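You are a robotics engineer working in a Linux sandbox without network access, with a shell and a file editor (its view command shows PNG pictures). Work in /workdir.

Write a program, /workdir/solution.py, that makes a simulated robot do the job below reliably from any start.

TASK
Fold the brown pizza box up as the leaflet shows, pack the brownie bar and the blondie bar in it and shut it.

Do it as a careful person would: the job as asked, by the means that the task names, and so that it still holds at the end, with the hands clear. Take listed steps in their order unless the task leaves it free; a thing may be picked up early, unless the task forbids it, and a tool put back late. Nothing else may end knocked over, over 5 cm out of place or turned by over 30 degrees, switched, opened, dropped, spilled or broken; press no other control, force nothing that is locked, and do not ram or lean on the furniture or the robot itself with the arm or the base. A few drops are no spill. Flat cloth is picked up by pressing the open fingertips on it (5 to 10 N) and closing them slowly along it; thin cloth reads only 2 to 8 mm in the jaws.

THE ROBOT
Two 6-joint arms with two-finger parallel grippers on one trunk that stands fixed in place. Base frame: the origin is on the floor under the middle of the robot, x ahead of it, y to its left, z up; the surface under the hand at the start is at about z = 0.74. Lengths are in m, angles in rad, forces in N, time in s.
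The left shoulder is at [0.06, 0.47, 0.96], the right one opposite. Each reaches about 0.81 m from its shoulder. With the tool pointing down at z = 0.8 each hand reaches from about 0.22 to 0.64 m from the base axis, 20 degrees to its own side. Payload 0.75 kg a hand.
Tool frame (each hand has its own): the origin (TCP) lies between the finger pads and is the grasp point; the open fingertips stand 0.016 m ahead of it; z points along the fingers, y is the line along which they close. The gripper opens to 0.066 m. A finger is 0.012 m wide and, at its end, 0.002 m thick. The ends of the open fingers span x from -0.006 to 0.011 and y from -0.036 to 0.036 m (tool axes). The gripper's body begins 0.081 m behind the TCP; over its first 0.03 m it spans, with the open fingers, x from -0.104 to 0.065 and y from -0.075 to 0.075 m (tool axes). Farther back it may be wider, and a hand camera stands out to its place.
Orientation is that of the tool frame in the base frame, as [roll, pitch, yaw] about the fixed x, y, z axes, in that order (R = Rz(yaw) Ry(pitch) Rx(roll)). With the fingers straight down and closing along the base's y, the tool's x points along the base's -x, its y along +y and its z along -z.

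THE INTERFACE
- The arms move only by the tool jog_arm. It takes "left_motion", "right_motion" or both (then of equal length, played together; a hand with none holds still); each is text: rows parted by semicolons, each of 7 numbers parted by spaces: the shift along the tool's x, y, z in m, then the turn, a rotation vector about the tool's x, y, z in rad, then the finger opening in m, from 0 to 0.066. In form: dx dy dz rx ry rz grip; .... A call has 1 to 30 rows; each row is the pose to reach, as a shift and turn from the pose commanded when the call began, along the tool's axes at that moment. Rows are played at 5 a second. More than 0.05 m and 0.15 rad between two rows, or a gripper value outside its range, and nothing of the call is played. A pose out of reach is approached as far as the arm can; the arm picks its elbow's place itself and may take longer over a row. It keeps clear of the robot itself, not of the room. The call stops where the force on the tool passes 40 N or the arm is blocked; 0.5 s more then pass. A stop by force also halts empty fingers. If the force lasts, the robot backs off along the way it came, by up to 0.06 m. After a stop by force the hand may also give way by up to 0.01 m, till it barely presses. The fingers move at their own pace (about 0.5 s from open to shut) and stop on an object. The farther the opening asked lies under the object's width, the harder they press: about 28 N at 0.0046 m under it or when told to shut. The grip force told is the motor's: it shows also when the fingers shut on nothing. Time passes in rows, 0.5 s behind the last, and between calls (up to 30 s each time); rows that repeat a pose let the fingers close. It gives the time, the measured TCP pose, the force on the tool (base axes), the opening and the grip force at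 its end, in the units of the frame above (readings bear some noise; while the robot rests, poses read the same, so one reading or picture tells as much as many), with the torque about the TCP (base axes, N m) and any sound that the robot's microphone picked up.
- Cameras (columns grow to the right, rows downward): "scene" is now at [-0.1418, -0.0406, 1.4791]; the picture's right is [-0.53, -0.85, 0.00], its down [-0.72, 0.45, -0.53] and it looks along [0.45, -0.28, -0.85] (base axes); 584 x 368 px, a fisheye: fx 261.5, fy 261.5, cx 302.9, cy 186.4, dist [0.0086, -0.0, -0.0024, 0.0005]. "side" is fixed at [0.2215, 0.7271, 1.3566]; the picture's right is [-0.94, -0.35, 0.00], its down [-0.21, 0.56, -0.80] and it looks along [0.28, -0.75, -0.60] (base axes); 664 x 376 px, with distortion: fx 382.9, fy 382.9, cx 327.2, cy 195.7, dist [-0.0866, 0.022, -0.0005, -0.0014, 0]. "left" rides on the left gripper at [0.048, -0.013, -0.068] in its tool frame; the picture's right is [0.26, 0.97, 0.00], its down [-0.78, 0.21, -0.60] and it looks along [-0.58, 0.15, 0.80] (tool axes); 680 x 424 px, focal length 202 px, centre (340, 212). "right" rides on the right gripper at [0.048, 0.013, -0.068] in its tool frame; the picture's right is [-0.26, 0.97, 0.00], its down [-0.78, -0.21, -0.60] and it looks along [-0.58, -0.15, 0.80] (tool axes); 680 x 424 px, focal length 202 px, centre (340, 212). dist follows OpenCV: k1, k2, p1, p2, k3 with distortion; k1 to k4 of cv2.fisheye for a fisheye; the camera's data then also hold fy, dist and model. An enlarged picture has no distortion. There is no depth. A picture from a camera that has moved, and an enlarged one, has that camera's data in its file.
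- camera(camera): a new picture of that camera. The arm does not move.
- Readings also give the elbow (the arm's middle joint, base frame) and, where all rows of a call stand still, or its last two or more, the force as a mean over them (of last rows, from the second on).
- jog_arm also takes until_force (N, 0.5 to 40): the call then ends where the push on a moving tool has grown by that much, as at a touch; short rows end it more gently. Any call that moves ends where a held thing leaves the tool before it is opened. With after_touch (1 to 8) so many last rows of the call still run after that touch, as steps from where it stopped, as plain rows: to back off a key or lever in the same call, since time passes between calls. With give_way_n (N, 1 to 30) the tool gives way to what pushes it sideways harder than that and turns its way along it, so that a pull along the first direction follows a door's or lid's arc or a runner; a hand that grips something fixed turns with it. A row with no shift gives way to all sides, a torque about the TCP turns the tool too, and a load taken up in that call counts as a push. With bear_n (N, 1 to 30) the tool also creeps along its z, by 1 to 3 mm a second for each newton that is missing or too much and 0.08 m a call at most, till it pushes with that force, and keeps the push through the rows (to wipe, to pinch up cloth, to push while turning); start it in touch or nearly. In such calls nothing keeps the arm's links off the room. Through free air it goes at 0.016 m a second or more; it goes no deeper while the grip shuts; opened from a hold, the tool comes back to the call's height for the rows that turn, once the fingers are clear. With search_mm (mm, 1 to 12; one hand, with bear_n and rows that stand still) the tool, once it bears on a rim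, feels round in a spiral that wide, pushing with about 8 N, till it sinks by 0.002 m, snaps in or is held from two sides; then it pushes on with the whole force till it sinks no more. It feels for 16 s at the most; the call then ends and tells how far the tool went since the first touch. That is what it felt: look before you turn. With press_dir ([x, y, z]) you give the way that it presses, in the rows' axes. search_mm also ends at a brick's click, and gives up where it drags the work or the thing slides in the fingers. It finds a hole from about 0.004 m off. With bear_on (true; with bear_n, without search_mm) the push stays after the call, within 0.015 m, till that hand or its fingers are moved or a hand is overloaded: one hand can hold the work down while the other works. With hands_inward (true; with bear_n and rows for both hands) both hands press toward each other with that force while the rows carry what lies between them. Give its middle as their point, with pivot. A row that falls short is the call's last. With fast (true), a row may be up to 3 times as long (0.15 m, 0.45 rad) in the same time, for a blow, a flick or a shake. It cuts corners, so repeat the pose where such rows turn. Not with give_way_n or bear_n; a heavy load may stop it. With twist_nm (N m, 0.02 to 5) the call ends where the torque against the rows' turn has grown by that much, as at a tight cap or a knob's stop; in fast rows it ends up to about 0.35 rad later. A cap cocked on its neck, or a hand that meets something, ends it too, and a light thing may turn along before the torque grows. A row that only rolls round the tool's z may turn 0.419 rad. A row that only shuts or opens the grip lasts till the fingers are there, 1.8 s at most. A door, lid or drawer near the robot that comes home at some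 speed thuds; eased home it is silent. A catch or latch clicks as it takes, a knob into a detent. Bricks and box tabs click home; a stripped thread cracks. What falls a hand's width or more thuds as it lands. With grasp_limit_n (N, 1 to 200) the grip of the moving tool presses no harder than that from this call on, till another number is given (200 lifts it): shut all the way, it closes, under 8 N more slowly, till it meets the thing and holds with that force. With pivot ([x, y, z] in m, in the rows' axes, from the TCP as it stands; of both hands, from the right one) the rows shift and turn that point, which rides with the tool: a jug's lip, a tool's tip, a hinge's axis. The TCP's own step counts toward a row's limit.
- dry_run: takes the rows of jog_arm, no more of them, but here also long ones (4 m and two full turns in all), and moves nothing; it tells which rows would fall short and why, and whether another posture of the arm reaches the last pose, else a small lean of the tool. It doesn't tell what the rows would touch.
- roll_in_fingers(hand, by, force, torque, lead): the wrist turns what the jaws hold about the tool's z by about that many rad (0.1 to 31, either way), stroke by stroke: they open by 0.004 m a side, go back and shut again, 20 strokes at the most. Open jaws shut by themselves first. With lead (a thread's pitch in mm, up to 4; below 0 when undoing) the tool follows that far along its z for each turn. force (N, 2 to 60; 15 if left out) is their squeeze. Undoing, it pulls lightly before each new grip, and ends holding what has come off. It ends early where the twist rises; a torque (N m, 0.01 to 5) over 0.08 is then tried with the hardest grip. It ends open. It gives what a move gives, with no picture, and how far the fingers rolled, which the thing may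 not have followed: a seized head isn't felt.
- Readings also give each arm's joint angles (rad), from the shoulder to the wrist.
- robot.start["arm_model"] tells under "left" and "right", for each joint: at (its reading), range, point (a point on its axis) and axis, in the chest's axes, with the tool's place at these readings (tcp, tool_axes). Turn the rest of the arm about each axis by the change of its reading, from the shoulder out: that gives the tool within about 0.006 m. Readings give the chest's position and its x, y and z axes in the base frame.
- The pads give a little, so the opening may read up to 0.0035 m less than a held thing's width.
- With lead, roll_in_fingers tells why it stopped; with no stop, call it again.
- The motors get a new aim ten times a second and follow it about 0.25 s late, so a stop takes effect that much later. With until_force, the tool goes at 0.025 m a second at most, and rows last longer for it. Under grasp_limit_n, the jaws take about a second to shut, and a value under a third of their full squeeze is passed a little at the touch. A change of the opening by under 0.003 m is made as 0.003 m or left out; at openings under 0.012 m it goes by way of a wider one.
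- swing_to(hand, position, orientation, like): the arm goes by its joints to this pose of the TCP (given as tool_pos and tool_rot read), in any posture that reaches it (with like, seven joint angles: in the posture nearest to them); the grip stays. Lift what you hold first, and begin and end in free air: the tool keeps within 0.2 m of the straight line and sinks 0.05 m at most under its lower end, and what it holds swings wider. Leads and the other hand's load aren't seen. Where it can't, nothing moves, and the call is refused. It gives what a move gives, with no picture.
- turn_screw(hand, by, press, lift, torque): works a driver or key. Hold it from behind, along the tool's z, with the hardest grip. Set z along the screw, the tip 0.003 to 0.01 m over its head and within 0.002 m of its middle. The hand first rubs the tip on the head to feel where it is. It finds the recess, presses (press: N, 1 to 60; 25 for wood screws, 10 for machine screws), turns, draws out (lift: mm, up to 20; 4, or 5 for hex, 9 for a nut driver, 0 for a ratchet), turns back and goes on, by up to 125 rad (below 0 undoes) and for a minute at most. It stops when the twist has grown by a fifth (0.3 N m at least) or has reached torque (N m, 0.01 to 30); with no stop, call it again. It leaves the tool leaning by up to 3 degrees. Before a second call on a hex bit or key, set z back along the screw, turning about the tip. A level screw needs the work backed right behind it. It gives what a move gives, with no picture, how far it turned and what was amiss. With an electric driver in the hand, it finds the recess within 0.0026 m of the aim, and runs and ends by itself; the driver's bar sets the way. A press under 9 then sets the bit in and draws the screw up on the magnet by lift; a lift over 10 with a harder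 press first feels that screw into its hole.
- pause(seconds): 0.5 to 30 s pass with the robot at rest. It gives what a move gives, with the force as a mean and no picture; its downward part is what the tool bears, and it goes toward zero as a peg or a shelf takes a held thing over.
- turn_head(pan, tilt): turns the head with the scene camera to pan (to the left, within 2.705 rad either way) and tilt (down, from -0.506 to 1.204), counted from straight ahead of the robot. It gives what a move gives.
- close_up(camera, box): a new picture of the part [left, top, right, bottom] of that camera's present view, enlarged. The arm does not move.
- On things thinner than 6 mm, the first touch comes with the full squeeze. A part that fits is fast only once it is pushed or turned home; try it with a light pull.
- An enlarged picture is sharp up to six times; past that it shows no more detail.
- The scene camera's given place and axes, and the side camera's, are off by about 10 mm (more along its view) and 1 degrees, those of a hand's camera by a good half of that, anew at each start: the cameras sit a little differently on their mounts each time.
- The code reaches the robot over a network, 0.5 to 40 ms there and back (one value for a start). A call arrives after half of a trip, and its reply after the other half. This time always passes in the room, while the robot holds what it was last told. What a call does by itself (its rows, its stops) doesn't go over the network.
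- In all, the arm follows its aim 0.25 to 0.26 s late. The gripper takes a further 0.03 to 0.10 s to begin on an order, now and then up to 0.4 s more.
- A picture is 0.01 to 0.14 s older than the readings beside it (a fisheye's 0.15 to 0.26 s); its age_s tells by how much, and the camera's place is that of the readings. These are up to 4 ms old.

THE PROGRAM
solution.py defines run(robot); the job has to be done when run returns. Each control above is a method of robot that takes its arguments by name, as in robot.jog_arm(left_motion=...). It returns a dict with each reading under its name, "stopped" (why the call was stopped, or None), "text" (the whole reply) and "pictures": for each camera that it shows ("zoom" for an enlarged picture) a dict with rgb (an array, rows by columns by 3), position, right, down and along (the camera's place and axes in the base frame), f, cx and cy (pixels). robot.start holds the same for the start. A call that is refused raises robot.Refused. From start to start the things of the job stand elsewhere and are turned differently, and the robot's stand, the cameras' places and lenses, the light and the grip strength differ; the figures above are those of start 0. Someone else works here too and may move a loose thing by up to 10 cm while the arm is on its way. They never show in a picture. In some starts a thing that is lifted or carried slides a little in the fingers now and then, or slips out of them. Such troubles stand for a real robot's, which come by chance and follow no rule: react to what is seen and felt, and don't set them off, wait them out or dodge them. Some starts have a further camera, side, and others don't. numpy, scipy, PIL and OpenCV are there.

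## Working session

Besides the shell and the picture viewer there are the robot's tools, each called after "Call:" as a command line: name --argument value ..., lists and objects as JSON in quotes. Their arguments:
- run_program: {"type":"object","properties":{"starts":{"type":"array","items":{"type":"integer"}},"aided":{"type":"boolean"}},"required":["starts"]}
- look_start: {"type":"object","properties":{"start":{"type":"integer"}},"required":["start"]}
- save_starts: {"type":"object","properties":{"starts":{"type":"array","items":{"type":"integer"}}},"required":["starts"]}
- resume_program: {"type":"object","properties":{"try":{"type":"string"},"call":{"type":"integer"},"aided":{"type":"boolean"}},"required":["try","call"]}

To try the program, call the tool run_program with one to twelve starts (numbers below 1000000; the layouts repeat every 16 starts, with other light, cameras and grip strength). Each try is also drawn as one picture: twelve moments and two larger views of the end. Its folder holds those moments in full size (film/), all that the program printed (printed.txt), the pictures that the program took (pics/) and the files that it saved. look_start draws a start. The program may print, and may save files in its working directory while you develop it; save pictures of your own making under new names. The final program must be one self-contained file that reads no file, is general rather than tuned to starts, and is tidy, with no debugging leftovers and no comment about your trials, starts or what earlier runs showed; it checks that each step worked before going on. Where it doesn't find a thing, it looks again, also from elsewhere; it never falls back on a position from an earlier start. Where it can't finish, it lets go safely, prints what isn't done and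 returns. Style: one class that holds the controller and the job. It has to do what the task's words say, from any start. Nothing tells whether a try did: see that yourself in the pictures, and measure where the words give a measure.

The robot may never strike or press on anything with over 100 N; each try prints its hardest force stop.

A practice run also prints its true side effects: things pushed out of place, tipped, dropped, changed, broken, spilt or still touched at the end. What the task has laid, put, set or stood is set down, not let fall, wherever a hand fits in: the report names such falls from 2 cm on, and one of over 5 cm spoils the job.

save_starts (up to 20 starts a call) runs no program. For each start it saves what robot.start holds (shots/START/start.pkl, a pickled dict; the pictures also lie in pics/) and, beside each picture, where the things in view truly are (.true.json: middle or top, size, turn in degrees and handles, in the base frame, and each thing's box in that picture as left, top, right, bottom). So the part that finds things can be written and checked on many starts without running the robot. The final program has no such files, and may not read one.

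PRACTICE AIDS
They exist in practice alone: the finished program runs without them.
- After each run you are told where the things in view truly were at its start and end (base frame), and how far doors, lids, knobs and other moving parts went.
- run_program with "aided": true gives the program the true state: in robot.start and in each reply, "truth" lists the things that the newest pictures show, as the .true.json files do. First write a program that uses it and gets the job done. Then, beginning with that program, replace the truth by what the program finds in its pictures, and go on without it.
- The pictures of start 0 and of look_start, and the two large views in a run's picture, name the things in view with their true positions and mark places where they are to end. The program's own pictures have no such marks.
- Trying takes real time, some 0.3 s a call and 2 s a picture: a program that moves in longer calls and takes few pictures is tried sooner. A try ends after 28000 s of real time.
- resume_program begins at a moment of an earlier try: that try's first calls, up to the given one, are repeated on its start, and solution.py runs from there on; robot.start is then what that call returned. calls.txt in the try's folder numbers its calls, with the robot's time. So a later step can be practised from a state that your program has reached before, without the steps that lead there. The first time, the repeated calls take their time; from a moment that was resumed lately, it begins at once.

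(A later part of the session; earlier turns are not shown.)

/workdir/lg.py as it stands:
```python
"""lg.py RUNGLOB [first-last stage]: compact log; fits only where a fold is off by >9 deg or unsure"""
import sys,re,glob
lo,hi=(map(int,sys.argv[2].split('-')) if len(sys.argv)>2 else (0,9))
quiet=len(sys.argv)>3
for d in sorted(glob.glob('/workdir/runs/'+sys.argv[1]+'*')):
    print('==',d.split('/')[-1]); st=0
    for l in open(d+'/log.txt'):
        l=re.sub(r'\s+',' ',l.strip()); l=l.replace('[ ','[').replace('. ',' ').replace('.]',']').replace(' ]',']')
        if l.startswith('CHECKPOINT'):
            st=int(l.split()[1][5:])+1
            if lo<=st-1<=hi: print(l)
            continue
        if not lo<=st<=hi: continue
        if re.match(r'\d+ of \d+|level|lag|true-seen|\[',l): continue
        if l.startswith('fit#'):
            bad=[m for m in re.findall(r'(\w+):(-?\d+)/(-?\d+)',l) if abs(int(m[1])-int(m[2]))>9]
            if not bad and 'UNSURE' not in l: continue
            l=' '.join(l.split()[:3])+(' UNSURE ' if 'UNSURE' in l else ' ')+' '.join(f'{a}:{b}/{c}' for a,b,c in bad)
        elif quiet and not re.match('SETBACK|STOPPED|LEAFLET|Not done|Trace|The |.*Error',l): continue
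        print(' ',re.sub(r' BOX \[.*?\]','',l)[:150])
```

Call:
run_program --starts '[56,57,58,59,60,61,62,63]' --aided true

```text
start 56: the program ran to its end; ended at 863 s after 411 calls; force stops 0; side effects: none; picture: runs/065_start56/film.png
truly, at the start (base frame, m): brown pizza box middle [0.431, 0.024, 0.741], turned 6.0 degrees; brownie bar middle [0.35, -0.322, 0.75], turned 3.0 degrees; brown pizza box inside top [0.431, 0.025, 0.742], turned 6.0 degrees; blondie bar middle [0.568, -0.339, 0.75], turned 27.0 degrees; brown pizza box left side middle [0.314, 0.012, 0.741], turned to 0.0 degrees (shut 90.0, open 0.0); brown pizza box left back ear middle [0.303, 0.132, 0.741], turned to 0.0 degrees (shut 90.0, open 0.0); brown pizza box back wall middle [0.419, 0.144, 0.741], turned to -0.0 degrees (shut 90.0, open 0.0); brown pizza box left front ear middle [0.327, -0.109, 0.741], turned to -0.0 degrees (shut 90.0, open 0.0); brown pizza box front wall middle [0.443, -0.096, 0.741], turned to -0.0 degrees (shut 90.0, open 0.0); brown pizza box inner wall middle [0.448, -0.153, 0.741], turned to -0.0 degrees (shut 90.0, open 0.0); brown pizza box wall top middle [0.445, -0.125, 0.741], turned to -0.0 degrees (shut 90.0, open 0.0); brown pizza box right side middle [0.548, 0.035, 0.741], turned to 0.0 degrees (shut 90.0, open 0.0); brown pizza box right back ear middle [0.536, 0.154, 0.741], turned to 0.0 degrees (shut 90.0, open 0.0); brown pizza box left lid wing middle [0.3, 0.254, 0.741], turned to 0.0 degrees (shut 90.0, open 0.0); brown pizza box lid middle [0.408, 0.26, 0.741], turned to 0.0 degrees (shut 90.0, open 0.0); brown pizza box right front ear middle [0.559, -0.086, 0.741], turned to -0.0 degrees (shut 90.0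, open 0.0)
truly, at the end (base frame, m): brown pizza box middle [0.413, -0.049, 0.741], turned 8.0 degrees; brownie bar middle [0.419, -0.078, 0.752], turned 9.0 degrees; brown pizza box inside top [0.413, -0.048, 0.742], turned 8.0 degrees; blondie bar middle [0.414, -0.011, 0.752], turned 8.0 degrees; brown pizza box wall top middle [0.427, -0.141, 0.793], turned to 87.0 degrees (shut 90.0, open 0.0); brown pizza box left front ear middle [0.365, -0.15, 0.767], turned to 89.6 degrees (shut 90.0, open 0.0); brown pizza box front wall middle [0.427, -0.143, 0.767], turned to 89.5 degrees (shut 90.0, open 0.0); brown pizza box inner wall middle [0.426, -0.138, 0.768], turned to 92.2 degrees (shut 90.0, open 0.0); brown pizza box lid flap middle [0.426, -0.136, 0.769], turned to 89.5 degrees (shut 90.0, open 0.0); brown pizza box right front ear middle [0.488, -0.132, 0.767], turned to 89.6 degrees (shut 90.0, open 0.0); brown pizza box left lid wing middle [0.327, -0.062, 0.771], turned to 90.4 degrees (shut 90.0, open 0.0); brown pizza box left side middle [0.323, -0.063, 0.767], turned to 89.3 degrees (shut 90.0, open 0.0); brown pizza box lid middle [0.413, -0.046, 0.792], turned to 90.8 degrees (shut 90.0, open 0.0); brown pizza box back wall middle [0.4, 0.044, 0.767], turned to 89.9 degrees (shut 90.0, open 0.0); brown pizza box left back ear middle [0.337, 0.033, 0.767], turned to 89.6 degrees (shut 90.0, open 0.0); brown pizza box right back ear middle [0.463, 0.051, 0.767], turned to 89.6 degrees (shut 90.0, open 0.0)
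truly, parts that move: brown pizza box left side turns from 90 (shut) to 0 (open) degrees: 0 at the start, 0 to 144.3 on the way, 89.3 at the end; brown pizza box left back ear turns from 90 (shut) to 0 (open) degrees: 0 at the start, -13.6 to 147.9 on the way, 89.6 at the end; brown pizza box back wall turns from 90 (shut) to 0 (open) degrees: -0 at the start, -0.9 to 90.5 on the way, 89.9 at the end; brown pizza box left front ear turns from 90 (shut) to 0 (open) degrees: -0 at the start, -13.6 to 134.3 on the way, 89.6 at the end; brown pizza box front wall turns from 90 (shut) to 0 (open) degrees: -0 at the start, -0.2 to 90.5 on the way, 89.5 at the end; brown pizza box inner wall turns from 90 (shut) to 0 (open) degrees: -0 at the start, -0 to 127 on the way, 92.2 at the end; brown pizza box wall top turns from 90 (shut) to 0 (open) degrees: -0 at the start, -0 to 92.8 on the way, 87 at the end; brown pizza box right side turns from 90 (shut) to 0 (open) degrees: 0 at the start, 0 to 142.2 on the way, 89.2 at the end
1 setbacks

start 57: the program ran to its end; ended at 1023 s after 484 calls; force stops 0; side effects: none; picture: runs/065_start57/film.png
truly, at the start (base frame, m): brown pizza box middle [0.344, 0.151, 0.741], turned 25.0 degrees; brownie bar middle [0.497, -0.1, 0.75], turned 44.0 degrees; brown pizza box inside top [0.343, 0.152, 0.742], turned 25.0 degrees; blondie bar middle [0.635, 0.196, 0.75], turned 5.0 degrees; brown pizza box right back ear middle [0.398, 0.309, 0.741], turned to 0.0 degrees (shut 90.0, open 0.0); brown pizza box right side middle [0.45, 0.201, 0.741], turned to 0.0 degrees (shut 90.0, open 0.0); brown pizza box back wall middle [0.292, 0.26, 0.741], turned to -0.0 degrees (shut 90.0, open 0.0); brown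 pizza box right lid wing middle [0.339, 0.416, 0.741], turned to 0.0 degrees (shut 90.0, open 0.0); brown pizza box right front ear middle [0.501, 0.091, 0.741], turned to -0.0 degrees (shut 90.0, open 0.0); brown pizza box left front ear middle [0.29, -0.009, 0.741], turned to -0.0 degrees (shut 90.0, open 0.0); brown pizza box lid middle [0.243, 0.366, 0.741], turned to 0.0 degrees (shut 90.0, open 0.0); brown pizza box front wall middle [0.395, 0.042, 0.741], turned to -0.0 degrees (shut 90.0, open 0.0); brown pizza box wall top middle [0.407, 0.016, 0.741], turned to -0.0 degrees (shut 90.0, open 0.0); brown pizza box inner wall middle [0.419, -0.009, 0.741], turned to -0.0 degrees (shut 90.0, open 0.0); leaflet middle [0.412, 0.591, 0.873], turned -46.0 degrees; brown pizza box left side middle [0.238, 0.101, 0.741], turned to 0.0 degrees (shut 90.0, open 0.0)
truly, at the end (base frame, m): brown pizza box middle [0.426, -0.038, 0.741], turned 12.0 degrees; brownie bar middle [0.445, -0.061, 0.752], turned 13.0 degrees; brown pizza box inside top [0.425, -0.036, 0.742], turned 12.0 degrees; blondie bar middle [0.426, 0.003, 0.752], turned 12.0 degrees; brown pizza box left front ear middle [0.384, -0.141, 0.767], turned to 89.6 degrees (shut 90.0, open 0.0); brown pizza box wall top middle [0.445, -0.128, 0.793], turned to 87.7 degrees (shut 90.0, open 0.0); leaflet middle [0.412, 0.591, 0.873], turned -46.0 degrees; brown pizza box front wall middle [0.445, -0.13, 0.767], turned to 89.5 degrees (shut 90.0, open 0.0); brown pizza box inner wall middle [0.444, -0.125, 0.768], turned to 91.5 degrees (shut 90.0, open 0.0); brown pizza box lid flap middle [0.444, -0.123, 0.768], turned to 89.8 degrees (shut 90.0, open 0.0); brown pizza box left lid wing middle [0.339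, -0.056, 0.771], turned to 88.0 degrees (shut 90.0, open 0.0); brown pizza box left side middle [0.336, -0.057, 0.767], turned to 89.2 degrees (shut 90.0, open 0.0); brown pizza box right front ear middle [0.506, -0.115, 0.767], turned to 89.6 degrees (shut 90.0, open 0.0); brown pizza box back wall middle [0.406, 0.055, 0.767], turned to 90.3 degrees (shut 90.0, open 0.0); brown pizza box left back ear middle [0.344, 0.039, 0.767], turned to 89.8 degrees (shut 90.0, open 0.0); brown pizza box lid middle [0.425, -0.035, 0.792], turned to 90.5 degrees (shut 90.0, open 0.0)
truly, parts that move: brown pizza box right back ear turns from 90 (shut) to 0 (open) degrees: 0 at the start, -11.7 to 151.9 on the way, 89.8 at the end; brown pizza box right side turns from 90 (shut) to 0 (open) degrees: 0 at the start, 0 to 143.5 on the way, 89.2 at the end; brown pizza box back wall turns from 90 (shut) to 0 (open) degrees: -0 at the start, -0.8 to 90.5 on the way, 90.3 at the end; brown pizza box right lid wing turns from 90 (shut) to 0 (open) degrees: 0 at the start, 0 to 152.3 on the way, 91.1 at the end; brown pizza box right front ear turns from 90 (shut) to 0 (open) degrees: -0 at the start, -11.7 to 137 on the way, 89.6 at the end; brown pizza box left front ear turns from 90 (shut) to 0 (open) degrees: -0 at the start, -8.8 to 134.6 on the way, 89.6 at the end; brown pizza box lid turns from 90 (shut) to 0 (open) degrees: 0 at the start, -5.8 to 90.5 on the way, 90.5 at the end; brown pizza box front wall turns from 90 (shut) to 0 (open) degrees: -0 at the start, -0.1 to 91.9 on the way, 89.5 at the end
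0 setbacks

start 58: the program ran to its end; ended at 880 s after 419 calls; force stops 0; side effects: bake brownie broken; picture: runs/065_start58/film.png
truly, at the start (base frame, m): brown pizza box middle [0.317, -0.01, 0.741], turned 7.0 degrees; brownie bar middle [0.31, -0.298, 0.75], turned 15.0 degrees; brown pizza box inside top [0.317, -0.009, 0.742], turned 7.0 degrees; blondie bar middle [0.525, -0.291, 0.75], turned -6.0 degrees; brown pizza box right side middle [0.433, 0.004, 0.741], turned to 0.0 degrees (shut 90.0, open 0.0); brown pizza box back wall middle [0.303, 0.11, 0.741], turned to -0.0 degrees (shut 90.0, open 0.0); brown pizza box right back ear middle [0.419, 0.123, 0.741], turned to 0.0 degrees (shut 90.0, open 0.0); brown pizza box front wall middle [0.332, -0.13, 0.741], turned to -0.0 degrees (shut 90.0, open 0.0); brown pizza box left side middle [0.201, -0.024, 0.741], turned to 0.0 degrees (shut 90.0, open 0.0); brown pizza box right front ear middle [0.448, -0.116, 0.741], turned to -0.0 degrees (shut 90.0, open 0.0); brown pizza box left back ear middle [0.187, 0.095, 0.741], turned to 0.0 degrees (shut 90.0, open 0.0); brown pizza box wall top middle [0.335, -0.158, 0.741], turned to -0.0 degrees (shut 90.0, open 0.0); brown pizza box inner wall middle [0.339, -0.186, 0.741], turned to -0.0 degrees (shut 90.0, open 0.0); brown pizza box lid middle [0.289, 0.226, 0.741], turned to 0.0 degrees (shut 90.0, open 0.0); brown pizza box left front ear middle [0.216, -0.145, 0.741], turned to -0.0 degrees (shut 90.0, open 0.0); brown pizza box right lid wing middle [0.396, 0.243, 0.741], turned to 0.0 degrees (shut 90.0, open 0.0)
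truly, at the end (base frame, m): brown pizza box middle [0.402, -0.041, 0.741], turned 8.0 degrees; brownie bar middle [0.417, -0.068, 0.749], turned 7.0 degrees; brown pizza box inside top [0.402, -0.04, 0.742], turned 8.0 degrees; blondie bar middle [0.384, -0.005, 0.752], turned 7.0 degrees; brown pizza box wall top middle [0.414, -0.133, 0.793], turned to 87.6 degrees (shut 90.0, open 0.0); brown pizza box left front ear middle [0.353, -0.141, 0.767], turned to 89.6 degrees (shut 90.0, open 0.0); brown pizza box front wall middle [0.415, -0.135, 0.767], turned to 89.5 degrees (shut 90.0, open 0.0); brown pizza box lid flap middle [0.414, -0.127, 0.77], turned to 90.0 degrees (shut 90.0, open 0.0); brown pizza box inner wall middle [0.414, -0.13, 0.768], turned to 91.6 degrees (shut 90.0, open 0.0); brown pizza box right front ear middle [0.476, -0.124, 0.767], turned to 89.6 degrees (shut 90.0, open 0.0); brown pizza box left lid wing middle [0.316, -0.053, 0.772], turned to 91.1 degrees (shut 90.0, open 0.0); brown pizza box left side middle [0.312, -0.053, 0.767], turned to 89.4 degrees (shut 90.0, open 0.0); brown pizza box lid middle [0.402, -0.037, 0.793], turned to 90.2 degrees (shut 90.0, open 0.0); brown pizza box back wall middle [0.39, 0.053, 0.767], turned to 90.0 degrees (shut 90.0, open 0.0); brown pizza box left back ear middle [0.327, 0.042, 0.767], turned to 89.6 degrees (shut 90.0, open 0.0); brown pizza box right back ear middle [0.453, 0.059, 0.767], turned to 89.6 degrees (shut 90.0, open 0.0)
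truly, parts that move: brown pizza box right side turns from 90 (shut) to 0 (open) degrees: 0 at the start, 0 to 143.9 on the way, 89.2 at the end; brown pizza box back wall turns from 90 (shut) to 0 (open) degrees: -0 at the start, -1.5 to 90.5 on the way, 90 at the end; brown pizza box right back ear turns from 90 (shut) to 0 (open) degrees: 0 at the start, -12.7 to 151.5 on the way, 89.6 at the end; brown pizza box front wall turns from 90 (shut) to 0 (open) degrees: -0 at the start, -0.1 to 90.5 on the way, 89.5 at the end; brown pizza box left side turns from 90 (shut) to 0 (open) degrees: 0 at the start, 0 to 141.7 on the way, 89.4 at the end; brown pizza box right front ear turns from 90 (shut) to 0 (open) degrees: -0 at the start, -12.7 to 135.5 on the way, 89.6 at the end; brown pizza box left back ear turns from 90 (shut) to 0 (open) degrees: 0 at the start, -7.8 to 148.8 on the way, 89.6 at the end; brown pizza box wall top turns from 90 (shut) to 0 (open) degrees: -0 at the start, -0 to 92 on the way, 87.6 at the end
1 setbacks

start 59: the program ran to its end; ended at 854 s after 400 calls; force stops 0; side effects: none; picture: runs/065_start59/film.png
truly, at the start (base frame, m): brown pizza box middle [0.37, 0.022, 0.741], turned -6.0 degrees; brownie bar middle [0.351, -0.347, 0.75], turned -5.0 degrees; brown pizza box inside top [0.37, 0.023, 0.742], turned -6.0 degrees; blondie bar middle [0.547, -0.322, 0.75], turned 31.0 degrees; brown pizza box left side middle [0.253, 0.035, 0.741], turned to 0.0 degrees (shut 90.0, open 0.0); brown pizza box back wall middle [0.383, 0.142, 0.741], turned to -0.0 degrees (shut 90.0, open 0.0); brown pizza box left back ear middle [0.267, 0.154, 0.741], turned to 0.0 degrees (shut 90.0, open 0.0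); brown pizza box front wall middle [0.357, -0.098, 0.741], turned to -0.0 degrees (shut 90.0, open 0.0); brown pizza box right side middle [0.486, 0.009, 0.741], turned to 0.0 degrees (shut 90.0, open 0.0); brown pizza box left front ear middle [0.241, -0.086, 0.741], turned to -0.0 degrees (shut 90.0, open 0.0); brown pizza box wall top middle [0.354, -0.126, 0.741], turned to -0.0 degrees (shut 90.0, open 0.0); brown pizza box right back ear middle [0.499, 0.129, 0.741], turned to 0.0 degrees (shut 90.0, open 0.0); brown pizza box inner wall middle [0.351, -0.154, 0.741], turned to -0.0 degrees (shut 90.0, open 0.0); brown pizza box right front ear middle [0.473, -0.111, 0.741], turned to -0.0 degrees (shut 90.0, open 0.0); brown pizza box lid middle [0.395, 0.258, 0.741], turned to 0.0 degrees (shut 90.0, open 0.0); brown pizza box left lid wing middle [0.288, 0.274, 0.741], turned to 0.0 degrees (shut 90.0, open 0.0)
truly, at the end (base frame, m): brown pizza box middle [0.408, -0.035, 0.741], turned 9.0 degrees; brownie bar middle [0.417, -0.056, 0.752], turned 10.0 degrees; brown pizza box inside top [0.408, -0.034, 0.742], turned 9.0 degrees; blondie bar middle [0.404, 0.009, 0.752], turned 10.0 degrees; brown pizza box left front ear middle [0.362, -0.137, 0.767], turned to 89.6 degrees (shut 90.0, open 0.0); brown pizza box wall top middle [0.423, -0.127, 0.793], turned to 86.4 degrees (shut 90.0, open 0.0); brown pizza box front wall middle [0.424, -0.129, 0.767], turned to 89.5 degrees (shut 90.0, open 0.0); brown pizza box inner wall middle [0.423, -0.124, 0.768], turned to 92.7 degrees (shut 90.0, open 0.0); brown pizza box lid flap middle [0.423, -0.121, 0.768], turned to 88.9 degrees (shut 90.0, open 0.0); brown pizza box right front ear middle [0.485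, -0.116, 0.767], turned to 89.6 degrees (shut 90.0, open 0.0); brown pizza box left lid wing middle [0.322, -0.049, 0.771], turned to 91.3 degrees (shut 90.0, open 0.0); brown pizza box left side middle [0.318, -0.05, 0.767], turned to 89.3 degrees (shut 90.0, open 0.0); brown pizza box back wall middle [0.393, 0.058, 0.767], turned to 89.6 degrees (shut 90.0, open 0.0); brown pizza box left back ear middle [0.33, 0.045, 0.767], turned to 89.6 degrees (shut 90.0, open 0.0); brown pizza box lid middle [0.408, -0.031, 0.792], turned to 91.3 degrees (shut 90.0, open 0.0); brown pizza box right back ear middle [0.456, 0.066, 0.767], turned to 89.6 degrees (shut 90.0, open 0.0)
truly, parts that move: brown pizza box left side turns from 90 (shut) to 0 (open) degrees: 0 at the start, 0 to 141.6 on the way, 89.3 at the end; brown pizza box back wall turns from 90 (shut) to 0 (open) degrees: -0 at the start, -0.8 to 90.5 on the way, 89.6 at the end; brown pizza box left back ear turns from 90 (shut) to 0 (open) degrees: 0 at the start, -4.9 to 149 on the way, 89.6 at the end; brown pizza box front wall turns from 90 (shut) to 0 (open) degrees: -0 at the start, -0.2 to 90.5 on the way, 89.5 at the end; brown pizza box right side turns from 90 (shut) to 0 (open) degrees: 0 at the start, 0 to 143.3 on the way, 89.3 at the end; brown pizza box left front ear turns from 90 (shut) to 0 (open) degrees: -0 at the start, -4.7 to 134 on the way, 89.6 at the end; brown pizza box wall top turns from 90 (shut) to 0 (open) degrees: -0 at the start, -0.6 to 90.2 on the way, 86.4 at the end; brown pizza box right back ear turns from 90 (shut) to 0 (open) degrees: 0 at the start, -11.3 to 152.5 on the way, 89.6 at the end
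1 setbacks

start 60: the program ran to its end; ended at 855 s after 456 calls; force stops 0; side effects: none; picture: runs/065_start60/film.png
truly, at the start (base frame, m): brown pizza box middle [0.38, 0.007, 0.741], turned 20.0 degrees; brownie bar middle [0.341, -0.297, 0.75], turned 18.0 degrees; brown pizza box inside top [0.379, 0.008, 0.742], turned 20.0 degrees; blondie bar middle [0.564, -0.325, 0.75], turned -41.0 degrees; brown pizza box inner wall middle [0.439, -0.16, 0.741], turned to -0.0 degrees (shut 90.0, open 0.0); brown pizza box left side middle [0.269, -0.033, 0.741], turned to 0.0 degrees (shut 90.0, open 0.0); brown pizza box wall top middle [0.43, -0.134, 0.741], turned to -0.0 degrees (shut 90.0, open 0.0); brown pizza box left back ear middle [0.229, 0.08, 0.741], turned to 0.0 degrees (shut 90.0, open 0.0); brown pizza box back wall middle [0.339, 0.12, 0.741], turned to -0.0 degrees (shut 90.0, open 0.0); brown pizza box front wall middle [0.42, -0.107, 0.741], turned to -0.0 degrees (shut 90.0, open 0.0); brown pizza box left front ear middle [0.311, -0.147, 0.741], turned to -0.0 degrees (shut 90.0, open 0.0); brown pizza box right side middle [0.49, 0.046, 0.741], turned to 0.0 degrees (shut 90.0, open 0.0); brown pizza box left lid wing middle [0.196, 0.198, 0.741], turned to 0.0 degrees (shut 90.0, open 0.0); brown pizza box right back ear middle [0.449, 0.159, 0.741], turned to 0.0 degrees (shut 90.0, open 0.0); brown pizza box lid middle [0.3, 0.23, 0.741], turned to 0.0 degrees (shut 90.0, open 0.0); brown pizza box right front ear middle [0.53, -0.068, 0.741], turned to -0.0 degrees (shut 90.0, open 0.0)
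truly, at the end (base frame, m): brown pizza box middle [0.411, -0.036, 0.741], turned 10.0 degrees; brownie bar middle [0.422, -0.071, 0.752], turned 10.0 degrees; brown pizza box inside top [0.411, -0.035, 0.742], turned 10.0 degrees; blondie bar middle [0.564, -0.325, 0.75], turned -41.0 degrees; brown pizza box lid flap middle [0.36, 0.268, 0.858], turned to 65.1 degrees (shut 90.0, open 0.0); brown pizza box left lid wing middle [0.289, 0.166, 0.821], turned to 91.2 degrees (shut 90.0, open 0.0); brown pizza box lid middle [0.374, 0.186, 0.8], turned to -2.1 degrees (shut 90.0, open 0.0); brown pizza box right lid wing middle [0.461, 0.195, 0.821], turned to 91.5 degrees (shut 90.0, open 0.0); brown pizza box left front ear middle [0.366, -0.138, 0.767], turned to 89.6 degrees (shut 90.0, open 0.0); brown pizza box wall top middle [0.427, -0.127, 0.793], turned to 87.3 degrees (shut 90.0, open 0.0); brown pizza box front wall middle [0.427, -0.13, 0.767], turned to 89.5 degrees (shut 90.0, open 0.0); brown pizza box inner wall middle [0.426, -0.125, 0.768], turned to 91.9 degrees (shut 90.0, open 0.0); brown pizza box right front ear middle [0.488, -0.117, 0.767], turned to 89.6 degrees (shut 90.0, open 0.0); brown pizza box back wall middle [0.392, 0.08, 0.752], turned to 25.7 degrees (shut 90.0, open 0.0); brown pizza box left side middle [0.321, -0.051, 0.767], turned to 89.3 degrees (shut 90.0, open 0.0); brown pizza box left back ear middle [0.333, 0.046, 0.767], turned to 86.3 degrees (shut 90.0, open 0.0)
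truly, parts that move: brown pizza box inner wall turns from 90 (shut) to 0 (open) degrees: -0 at the start, -0 to 125.7 on the way, 91.9 at the end; brown pizza box left side turns from 90 (shut) to 0 (open) degrees: 0 at the start, 0 to 142.9 on the way, 89.3 at the end; brown pizza box wall top turns from 90 (shut) to 0 (open) degrees: -0 at the start, -0 to 91.3 on the way, 87.3 at the end; brown pizza box left back ear turns from 90 (shut) to 0 (open) degrees: 0 at the start, -10.5 to 149.4 on the way, 86.3 at the end; brown pizza box back wall turns from 90 (shut) to 0 (open) degrees: -0 at the start, -0.6 to 90.3 on the way, 25.7 at the end; brown pizza box front wall turns from 90 (shut) to 0 (open) degrees: -0 at the start, -0.1 to 90.5 on the way, 89.5 at the end; brown pizza box left front ear turns from 90 (shut) to 0 (open) degrees: -0 at the start, -10.5 to 134.5 on the way, 89.6 at the end; brown pizza box right side turns from 90 (shut) to 0 (open) degrees: 0 at the start, 0 to 144 on the way, 89.2 at the end
5 setbacks Not done (the brownie bar is nowhere to be seen): packing the bars, shutting the lid

start 61: the program ran to its end; ended at 885 s after 488 calls; force stops 0; side effects: bake brownie broken; blondie bar was let fall 3 cm into its place; picture: runs/065_start61/film.png
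truly, at the start (base frame, m): brown pizza box middle [0.4, 0.031, 0.741], turned -12.0 degrees; brownie bar middle [0.351, -0.344, 0.75], turned -17.0 degrees; brown pizza box inside top [0.401, 0.032, 0.742], turned -12.0 degrees; blondie bar middle [0.551, -0.327, 0.75], turned -21.0 degrees; brown pizza box left side middle [0.286, 0.056, 0.741], turned to 0.0 degrees (shut 90.0, open 0.0); brown pizza box left front ear middle [0.261, -0.063, 0.741], turned to -0.0 degrees (shut 90.0, open 0.0); brown pizza box front wall middle [0.375, -0.087, 0.741], turned to -0.0 degrees (shut 90.0, open 0.0); brown pizza box wall top middle [0.369, -0.115, 0.741], turned to -0.0 degrees (shut 90.0, open 0.0); brown pizza box inner wall middle [0.363, -0.142, 0.741], turned to -0.0 degrees (shut 90.0, open 0.0); brown pizza box left back ear middle [0.312, 0.173, 0.741], turned to 0.0 degrees (shut 90.0, open 0.0); brown pizza box back wall middle [0.426, 0.149, 0.741], turned to -0.0 degrees (shut 90.0, open 0.0); brown pizza box right side middle [0.515, 0.006, 0.741], turned to 0.0 degrees (shut 90.0, open 0.0); brown pizza box right front ear middle [0.489, -0.112, 0.741], turned to -0.0 degrees (shut 90.0, open 0.0); brown pizza box right back ear middle [0.54, 0.123, 0.741], turned to 0.0 degrees (shut 90.0, open 0.0); brown pizza box left lid wing middle [0.346, 0.29, 0.741], turned to 0.0 degrees (shut 90.0, open 0.0); brown pizza box lid middle [0.451, 0.263, 0.741], turned to 0.0 degrees (shut 90.0, open 0.0)
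truly, at the end (base frame, m): brown pizza box middle [0.41, -0.038, 0.741], turned 9.0 degrees; brownie bar middle [0.421, -0.061, 0.748], turned 8.0 degrees; brown pizza box inside top [0.409, -0.037, 0.742], turned 9.0 degrees; blondie bar middle [0.427, -0.116, 0.767], turned 9.0 degrees; brown pizza box lid flap middle [0.363, 0.273, 0.846], turned to 63.7 degrees (shut 90.0, open 0.0); brown pizza box left lid wing middle [0.29, 0.171, 0.811], turned to 91.2 degrees (shut 90.0, open 0.0); brown pizza box lid middle [0.376, 0.188, 0.791], turned to 4.6 degrees (shut 90.0, open 0.0); brown pizza box right lid wing middle [0.462, 0.197, 0.811], turned to 91.5 degrees (shut 90.0, open 0.0); brown pizza box wall top middle [0.423, -0.13, 0.793], turned to 87.6 degrees (shut 90.0, open 0.0); brown pizza box left front ear middle [0.362, -0.139, 0.767], turned to 89.6 degrees (shut 90.0, open 0.0); brown pizza box front wall middle [0.424, -0.132, 0.767], turned to 89.5 degrees (shut 90.0, open 0.0); brown pizza box inner wall middle [0.423, -0.128, 0.768], turned to 92.7 degrees (shut 90.0, open 0.0); brown pizza box right front ear middle [0.484, -0.121, 0.767], turned to 89.6 degrees (shut 90.0, open 0.0); brown pizza box back wall middle [0.392, 0.08, 0.749], turned to 17.3 degrees (shut 90.0, open 0.0); brown pizza box left side middle [0.319, -0.052, 0.767], turned to 89.5 degrees (shut 90.0, open 0.0); brown pizza box left back ear middle [0.333, 0.045, 0.767], turned to 86.1 degrees (shut 90.0, open 0.0)
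truly, parts that move: brown pizza box left side turns from 90 (shut) to 0 (open) degrees: 0 at the start, 0 to 141.4 on the way, 89.5 at the end; brown pizza box left front ear turns from 90 (shut) to 0 (open) degrees: -0 at the start, -7.5 to 134.1 on the way, 89.6 at the end; brown pizza box front wall turns from 90 (shut) to 0 (open) degrees: -0 at the start, -0.1 to 90.6 on the way, 89.5 at the end; brown pizza box wall top turns from 90 (shut) to 0 (open) degrees: -0 at the start, -0 to 90.5 on the way, 87.6 at the end; brown pizza box inner wall turns from 90 (shut) to 0 (open) degrees: -0 at the start, -0 to 126.1 on the way, 92.7 at the end; brown pizza box left back ear turns from 90 (shut) to 0 (open) degrees: 0 at the start, -7.5 to 149.4 on the way, 86.1 at the end; brown pizza box back wall turns from 90 (shut) to 0 (open) degrees: -0 at the start, -0.5 to 90.5 on the way, 17.3 at the end; brown pizza box right side turns from 90 (shut) to 0 (open) degrees: 0 at the start, 0 to 142.4 on the way, 89.7 at the end
5 setbacks Not done (the blondie bar is nowhere to be seen): packing the bars, shutting the lid

start 62: the program ran to its end; ended at 960 s after 455 calls; force stops 0; side effects: none; picture: runs/065_start62/film.png
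truly, at the start (base frame, m): brown pizza box middle [0.31, 0.174, 0.741], turned 39.0 degrees; brownie bar middle [0.471, -0.059, 0.75], turned 56.0 degrees; brown pizza box inside top [0.31, 0.175, 0.742], turned 39.0 degrees; blondie bar middle [0.6, 0.16, 0.75], turned 66.0 degrees; brown pizza box right back ear middle [0.325, 0.341, 0.741], turned to 0.0 degrees (shut 90.0, open 0.0); brown pizza box right side middle [0.401, 0.248, 0.741], turned to 0.0 degrees (shut 90.0, open 0.0); brown pizza box back wall middle [0.234, 0.267, 0.741], turned to -0.0 degrees (shut 90.0, open 0.0); brown pizza box right lid wing middle [0.241, 0.429, 0.741], turned to 0.0 degrees (shut 90.0, open 0.0); leaflet middle [0.569, 0.463, 0.873], turned -43.0 degrees; brown pizza box lid middle [0.16, 0.358, 0.741], turned to 0.0 degrees (shut 90.0, open 0.0); brown pizza box left front ear middle [0.297, 0.006, 0.741], turned to -0.0 degrees (shut 90.0, open 0.0); brown pizza box right front ear middle [0.478, 0.154, 0.741], turned to -0.0 degrees (shut 90.0, open 0.0); brown pizza box left side middle [0.22, 0.1, 0.741], turned to 0.0 degrees (shut 90.0, open 0.0); brown pizza box wall top middle [0.405, 0.058, 0.741], turned to -0.0 degrees (shut 90.0, open 0.0); brown pizza box front wall middle [0.387, 0.08, 0.741], turned to -0.0 degrees (shut 90.0, open 0.0); brown pizza box inner wall middle [0.423, 0.037, 0.741], turned to -0.0 degrees (shut 90.0, open 0.0)
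truly, at the end (base frame, m): brown pizza box middle [0.405, -0.039, 0.741], turned 7.0 degrees; brownie bar middle [0.419, -0.062, 0.752], turned 8.0 degrees; brown pizza box inside top [0.405, -0.038, 0.742], turned 7.0 degrees; blondie bar middle [0.405, 0.002, 0.752], turned -173.0 degrees; brown pizza box wall top middle [0.417, -0.131, 0.793], turned to 85.4 degrees (shut 90.0, open 0.0); brown pizza box left front ear middle [0.355, -0.139, 0.767], turned to 89.6 degrees (shut 90.0, open 0.0); leaflet middle [0.569, 0.463, 0.873], turned -43.0 degrees; brown pizza box front wall middle [0.417, -0.134, 0.767], turned to 89.5 degrees (shut 90.0, open 0.0); brown pizza box inner wall middle [0.417, -0.128, 0.768], turned to 93.8 degrees (shut 90.0, open 0.0); brown pizza box lid flap middle [0.416, -0.126, 0.767], turned to 89.4 degrees (shut 90.0, open 0.0); brown pizza box right front ear middle [0.478, -0.123, 0.767], turned to 89.6 degrees (shut 90.0, open 0.0); brown pizza box left lid wing middle [0.319, -0.05, 0.77], turned to 91.2 degrees (shut 90.0, open 0.0); brown pizza box back wall middle [0.394, 0.054, 0.767], turned to 90.3 degrees (shut 90.0, open 0.0); brown pizza box left back ear middle [0.331, 0.044, 0.767], turned to 89.8 degrees (shut 90.0, open 0.0); brown pizza box left side middle [0.315, -0.051, 0.767], turned to 89.2 degrees (shut 90.0, open 0.0); brown pizza box lid middle [0.405, -0.036, 0.791], turned to 90.9 degrees (shut 90.0, open 0.0)
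truly, parts that move: brown pizza box right back ear turns from 90 (shut) to 0 (open) degrees: 0 at the start, -8.1 to 152.3 on the way, 89.8 at the end; brown pizza box right side turns from 90 (shut) to 0 (open) degrees: 0 at the start, 0 to 141.7 on the way, 89.2 at the end; brown pizza box back wall turns from 90 (shut) to 0 (open) degrees: -0 at the start, -0.7 to 90.5 on the way, 90.3 at the end; brown pizza box right lid wing turns from 90 (shut) to 0 (open) degrees: 0 at the start, 0 to 153.4 on the way, 91.5 at the end; brown pizza box lid turns from 90 (shut) to 0 (open) degrees: 0 at the start, -3.4 to 90.9 on the way, 90.9 at the end; brown pizza box left front ear turns from 90 (shut) to 0 (open) degrees: -0 at the start, -10.5 to 134.6 on the way, 89.6 at the end; brown pizza box right front ear turns from 90 (shut) to 0 (open) degrees: -0 at the start, -8.1 to 136.4 on the way, 89.6 at the end; brown pizza box left side turns from 90 (shut) to 0 (open) degrees: 0 at the start, 0 to 142.9 on the way, 89.2 at the end
2 setbacks

start 63: the program ran to its end; ended at 818 s after 442 calls; force stops 0; side effects: bake brownie was dropped, not set down; brownie bar was let fall 5 cm into its place; picture: runs/065_start63/film.png
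truly, at the start (base frame, m): brown pizza box middle [0.461, 0.014, 0.741], turned 12.0 degrees; brownie bar middle [0.366, -0.29, 0.75], turned 5.0 degrees; brown pizza box inside top [0.46, 0.015, 0.742], turned 12.0 degrees; blondie bar middle [0.652, -0.264, 0.75], turned 9.0 degrees; brown pizza box left back ear middle [0.321, 0.106, 0.741], turned to 0.0 degrees (shut 90.0, open 0.0); brown pizza box left side middle [0.346, -0.011, 0.741], turned to 0.0 degrees (shut 90.0, open 0.0); brown pizza box back wall middle [0.435, 0.132, 0.741], turned to -0.0 degrees (shut 90.0, open 0.0); brown pizza box left lid wing middle [0.303, 0.227, 0.741], turned to 0.0 degrees (shut 90.0, open 0.0); brown pizza box inner wall middle [0.498, -0.159, 0.741], turned to -0.0 degrees (shut 90.0, open 0.0); brown pizza box lid middle [0.41, 0.246, 0.741], turned to 0.0 degrees (shut 90.0, open 0.0); brown pizza box wall top middle [0.492, -0.132, 0.741], turned to -0.0 degrees (shut 90.0, open 0.0); brown pizza box left front ear middle [0.372, -0.13, 0.741], turned to -0.0 degrees (shut 90.0, open 0.0); brown pizza box right back ear middle [0.549, 0.156, 0.741], turned to 0.0 degrees (shut 90.0, open 0.0); brown pizza box front wall middle [0.486, -0.104, 0.741], turned to -0.0 degrees (shut 90.0, open 0.0); brown pizza box right side middle [0.575, 0.039, 0.741], turned to 0.0 degrees (shut 90.0, open 0.0); brown pizza box right lid wing middle [0.515, 0.273, 0.741], turned to 0.0 degrees (shut 90.0, open 0.0)
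truly, at the end (base frame, m): brown pizza box middle [0.412, -0.036, 0.741], turned 10.0 degrees; brownie bar middle [0.449, -0.188, 0.75], turned 14.0 degrees; brown pizza box inside top [0.412, -0.034, 0.742], turned 10.0 degrees; blondie bar middle [0.652, -0.264, 0.75], turned 9.0 degrees; brown pizza box lid flap middle [0.356, 0.276, 0.843], turned to 64.5 degrees (shut 90.0, open 0.0); brown pizza box left lid wing middle [0.286, 0.17, 0.812], turned to 91.1 degrees (shut 90.0, open 0.0); brown pizza box lid middle [0.371, 0.189, 0.791], turned to -3.0 degrees (shut 90.0, open 0.0); brown pizza box right lid wing middle [0.457, 0.201, 0.812], turned to 91.6 degrees (shut 90.0, open 0.0); brown pizza box left front ear middle [0.368, -0.138, 0.767], turned to 89.6 degrees (shut 90.0, open 0.0); brown pizza box wall top middle [0.429, -0.127, 0.793], turned to 87.2 degrees (shut 90.0, open 0.0); brown pizza box front wall middle [0.429, -0.129, 0.767], turned to 89.5 degrees (shut 90.0, open 0.0); brown pizza box inner wall middle [0.428, -0.124, 0.768], turned to 92.0 degrees (shut 90.0, open 0.0); brown pizza box right front ear middle [0.49, -0.116, 0.767], turned to 89.6 degrees (shut 90.0, open 0.0); brown pizza box back wall middle [0.391, 0.081, 0.751], turned to 22.4 degrees (shut 90.0, open 0.0); brown pizza box left side middle [0.322, -0.052, 0.767], turned to 89.7 degrees (shut 90.0, open 0.0); brown pizza box left back ear middle [0.333, 0.046, 0.767], turned to 86.1 degrees (shut 90.0, open 0.0)
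truly, parts that move: brown pizza box left back ear turns from 90 (shut) to 0 (open) degrees: 0 at the start, -11.3 to 149.3 on the way, 86.1 at the end; brown pizza box left side turns from 90 (shut) to 0 (open) degrees: 0 at the start, 0 to 143.2 on the way, 89.7 at the end; brown pizza box back wall turns from 90 (shut) to 0 (open) degrees: -0 at the start, -1 to 90.5 on the way, 22.4 at the end; brown pizza box left lid wing turns from 90 (shut) to 0 (open) degrees: 0 at the start, 0 to 152.7 on the way, 91.1 at the end; brown pizza box inner wall turns from 90 (shut) to 0 (open) degrees: -0 at the start, -0 to 126.2 on the way, 92 at the end; brown pizza box lid turns from 90 (shut) to 0 (open) degrees: 0 at the start, -7.3 to 26.5 on the way, -3 at the end; brown pizza box wall top turns from 90 (shut) to 0 (open) degrees: -0 at the start, -0 to 91.2 on the way, 87.2 at the end; brown pizza box left front ear turns from 90 (shut) to 0 (open) degrees: -0 at the start, -11.3 to 135.2 on the way, 89.6 at the end
5 setbacks Not done (the brownie bar is nowhere to be seen): packing the bars, shutting the lid
```

```bash
cd /workdir; python3 lg.py 065 0-6 q | cut -c1-110 | grep -v CHECKPOINT; for s in 56 58 60 61 63; do python3 lg.py 065_start$s 7-7 | cut -c1-110 | awk '!s[$0]++' | head -32; done
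```

```text
== 065_start56
  fit#132 pry 562/607 top:-10/0
  fit#139 pry 577/625 inner:39/25
  fit#273 pinch_fold 544/607 FW:42/52
== 065_start57
  fit#193 pry 585/627 inner:41/26
  fit#222 lock_front 1102/1134 top:51/89 inner:108/91
== 065_start58
  fit#138 pry 628/715 inner:34/24
  fit#281 pinch_fold 572/659 FW:35/52
  fit#284 hover 598/700 FW:35/52
== 065_start59
== 065_start60
  fit#138 pry 582/675 inner:6/21
  fit#145 pry 593/685 inner:5/24
== 065_start61
  fit#138 pry 603/700 inner:5/22
  fit#145 pry 607/707 inner:13/24
== 065_start62
  fit#185 pry 611/665 inner:38/26
  fit#213 lock_front 980/1011 top:53/89 inner:108/91
== 065_start63
== 065_start56
  brownie 0.85 [346 -320 2] back=24 lid=-3 flap=65
  brownie 0.86 [346 -321.5 3]
  brownie 0.81 [346 -321.5 3]
  gripped 0.0452 2.7 err [0.9 -2.3 8.1]
  SABOTAGE slip:brownie:-14
  BAR brownie [-1.3 -47.2] 12 -1 0
  BAR blondie [95 -330.7] 10 17 0
  brownie 0.92 [421.3 -76.4 10.5]
  BAR brownie [4.8 -36.7] 12 -1 0
  BAR blondie [103.1 -319.5] 10 17 0
  brownie 0.91 [421.3 -76.4 9]
  brownie 0.85 [421.3 -76.4 9]
  gripped 0.0421 5.5 err [-4.1 -2.9 4.4]
  down err [-0.8 0.1 8]
  brownie 0.93 [418.7 -72.7 9]
  BAR brownie [4 -28] 12 -1 0
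  BAR blondie [105.4 -315.9] 10 17 0
  packed [2.5 -28.5 0] -1
  blondie 0.96 [562 -332 26]
  blondie 0.88 [565 -336.5 28.5]
  blondie 0.84 [563.5 -338 28.5]
  gripped 0.0495 4.0 err [2.6 -1.5 8.9]
  down err [2.5 -1.7 11.9]
  blondie 0.94 [411.9 -5.1 9]
  BAR brownie [5 -28] 12 -1 0
  BAR blondie [10.2 39.1] 12 -2 0
  packed [8.1 39.3 0] -1
CHECKPOINT stage7 call 361 t 740.4 cpu 32
== 065_start58
  brownie 0.87 [314 -296 18] back=26 lid=-2 flap=65
  brownie 0.91 [317 -297.5 16.5]
  brownie 0.87 [314 -299 16.5]
  gripped 0.0449 2.4 err [-1.8 1.8 6.5]
  down err [2.6 -3.5 8.7]
  brownie 0.95 [426.9 -61.1 10.5]
  BAR brownie [5.8 -23.6] 12 -1 0
  BAR blondie [69.7 -270.1] 10 -16 0
  packed [12.3 -26.8 0] 1
  blondie 0.94 [526 -288 -6]
  blondie 0.90 [530.5 -292.5 -6]
  blondie 0.85 [530.5 -292.5 -6]
  gripped 0.0498 3.3 err [-1.3 -1.4 7]
  SABOTAGE slip:blondie:-35
  BAR blondie [-8.5 28.6] 21 -1 23
  blondie 0.89 [404.5 -13.3 9]
  BAR brownie [7.8 -22] 12 -1 0
  BAR blondie [-6.7 30.2] 21 -1 23
  blondie 0.90 [410.5 -10.3 9]
  blondie 0.87 [413.5 -11.8 9]
  gripped 0.0535 2.7 err [3.9 -1.6 13]
  down err [2.4 1 11.5]
  blondie 0.86 [391.1 1.3 9]
  BAR brownie [7.9 -21.6] 9 0 0
  BAR blondie [-17.4 45.5] 12 0 0
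  packed [-7.9 41.2 0] -0
CHECKPOINT stage7 call 367 t 751.2 cpu 35
== 065_start60
  brownie 0.89 [338 -296 18] back=26 flap=65
  brownie 0.85 [339.5 -299 16.5]
  brownie 0.76 [335 -300.5 18]
  gripped 0.0424 4.8 err [-3.5 -3.7 6.8]
  SABOTAGE slip:brownie:-50
  BAR brownie [1.2 -41.3] 12 0 180
  BAR blondie [95.8 -316.5] 10 -51 0
  brownie 0.03 [502.8 -145.6 -70.5]
  brownie 0.00 [-198 -592 86]
  SETBACK the brownie bar is nowhere to be seen
  box 0.73 [410 -40 5.9]
  brownie 0.00 [146 496 46]
  box 0.73 [410 -40 5.8]
  Not done (the brownie bar is nowhere to be seen): packing the bars, shutting the lid
== 065_start61
  brownie 0.91 [342 -340 -18] back=18 lid=5 flap=64
  brownie 0.90 [346.5 -344.5 -16.5]
  brownie 0.84 [345 -344.5 -16.5]
  gripped 0.0443 3.7 err [-0.6 -2.5 8.7]
  down err [0.3 0.6 10.3]
  brownie 0.94 [420.8 -62.4 10.5]
  BAR brownie [13.6 -23.1] 12 0 0
  BAR blondie [92.6 -306.2] 10 -31 0
  packed [10.4 -23 0] 0
  blondie 0.94 [542 -320 -22]
  blondie 0.90 [545 -327.5 -21]
  blondie 0.83 [543.5 -326 -21]
  gripped 0.0494 3.0 err [-3.6 -0.6 6.2]
  SABOTAGE slip:blondie:-110
  BAR brownie [14.3 -19.2] 12 -2 0
  BAR blondie [11.2 -71.4] 29 0 64
  blondie 0.63 [423.2 -124.8 -3]
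  BAR brownie [14.3 -17.9] 12 -2 0
  BAR blondie [11.4 -70.1] 29 0 64
  blondie 0.60 [432.2 -111.3 1.5]
  blondie 0.68 [430.7 -114.3 7.5]
  gripped 0.051 3.6 err [2.8 4.5 11.7] top=88
  blondie 0.28 [447.2 -111.3 25.5] inner=93
  blondie 0.28 [438 -112 -10]
  blondie 0.31 [446 -116 -10]
  blondie 0.34 [442 -112 -10]
  SETBACK the blondie bar is nowhere to be seen
  box 0.83 [402 -36 5.7]
  blondie 0.30 [438 -112 -10]
  blondie 0.27 [446 -116 -10]
  blondie 0.26 [442 -112 -10]
== 065_start63
  brownie 0.87 [358 -288 6] back=22 lid=-3 flap=64
  brownie 0.89 [356.5 -289.5 4.5]
  brownie 0.89 [358 -289.5 4.5]
  gripped 0.0418 4.7 err [-0.5 -1 8.1]
  SABOTAGE slip:brownie:-75
  BAR brownie [9.2 -161.5] 10 3 180
  BAR blondie [194.2 -274.5] 10 -2 0
  brownie 0.02 [460.2 -86.1 1.5]
  brownie 0.03 [238 280 -74]
  brownie 0.03 [234 128 78]
  brownie 0.02 [230 184 -74]
  SETBACK the brownie bar is nowhere to be seen
  box 0.89 [406 -36 8.3]
  brownie 0.02 [226 164 -74]
  brownie 0.04 [230 60 86]
  brownie 0.02 [226 252 -78]
  box 0.90 [406 -36 8.2]
  brownie 0.03 [234 188 -74]
  brownie 0.03 [218 156 86]
  brownie 0.02 [210 272 74]
  box 0.89 [406 -36 8.2]
  brownie 0.02 [226 132 86]
  brownie 0.03 [226 156 86]
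  brownie 0.02 [230 212 62]
  box 0.90 [406 -36 8.3]
  brownie 0.01 [222 324 -62]
  brownie 0.02 [222 176 58]
  brownie 0.04 [218 192 62]
  Not done (the brownie bar is nowhere to be seen): packing the bars, shutting the lid
```

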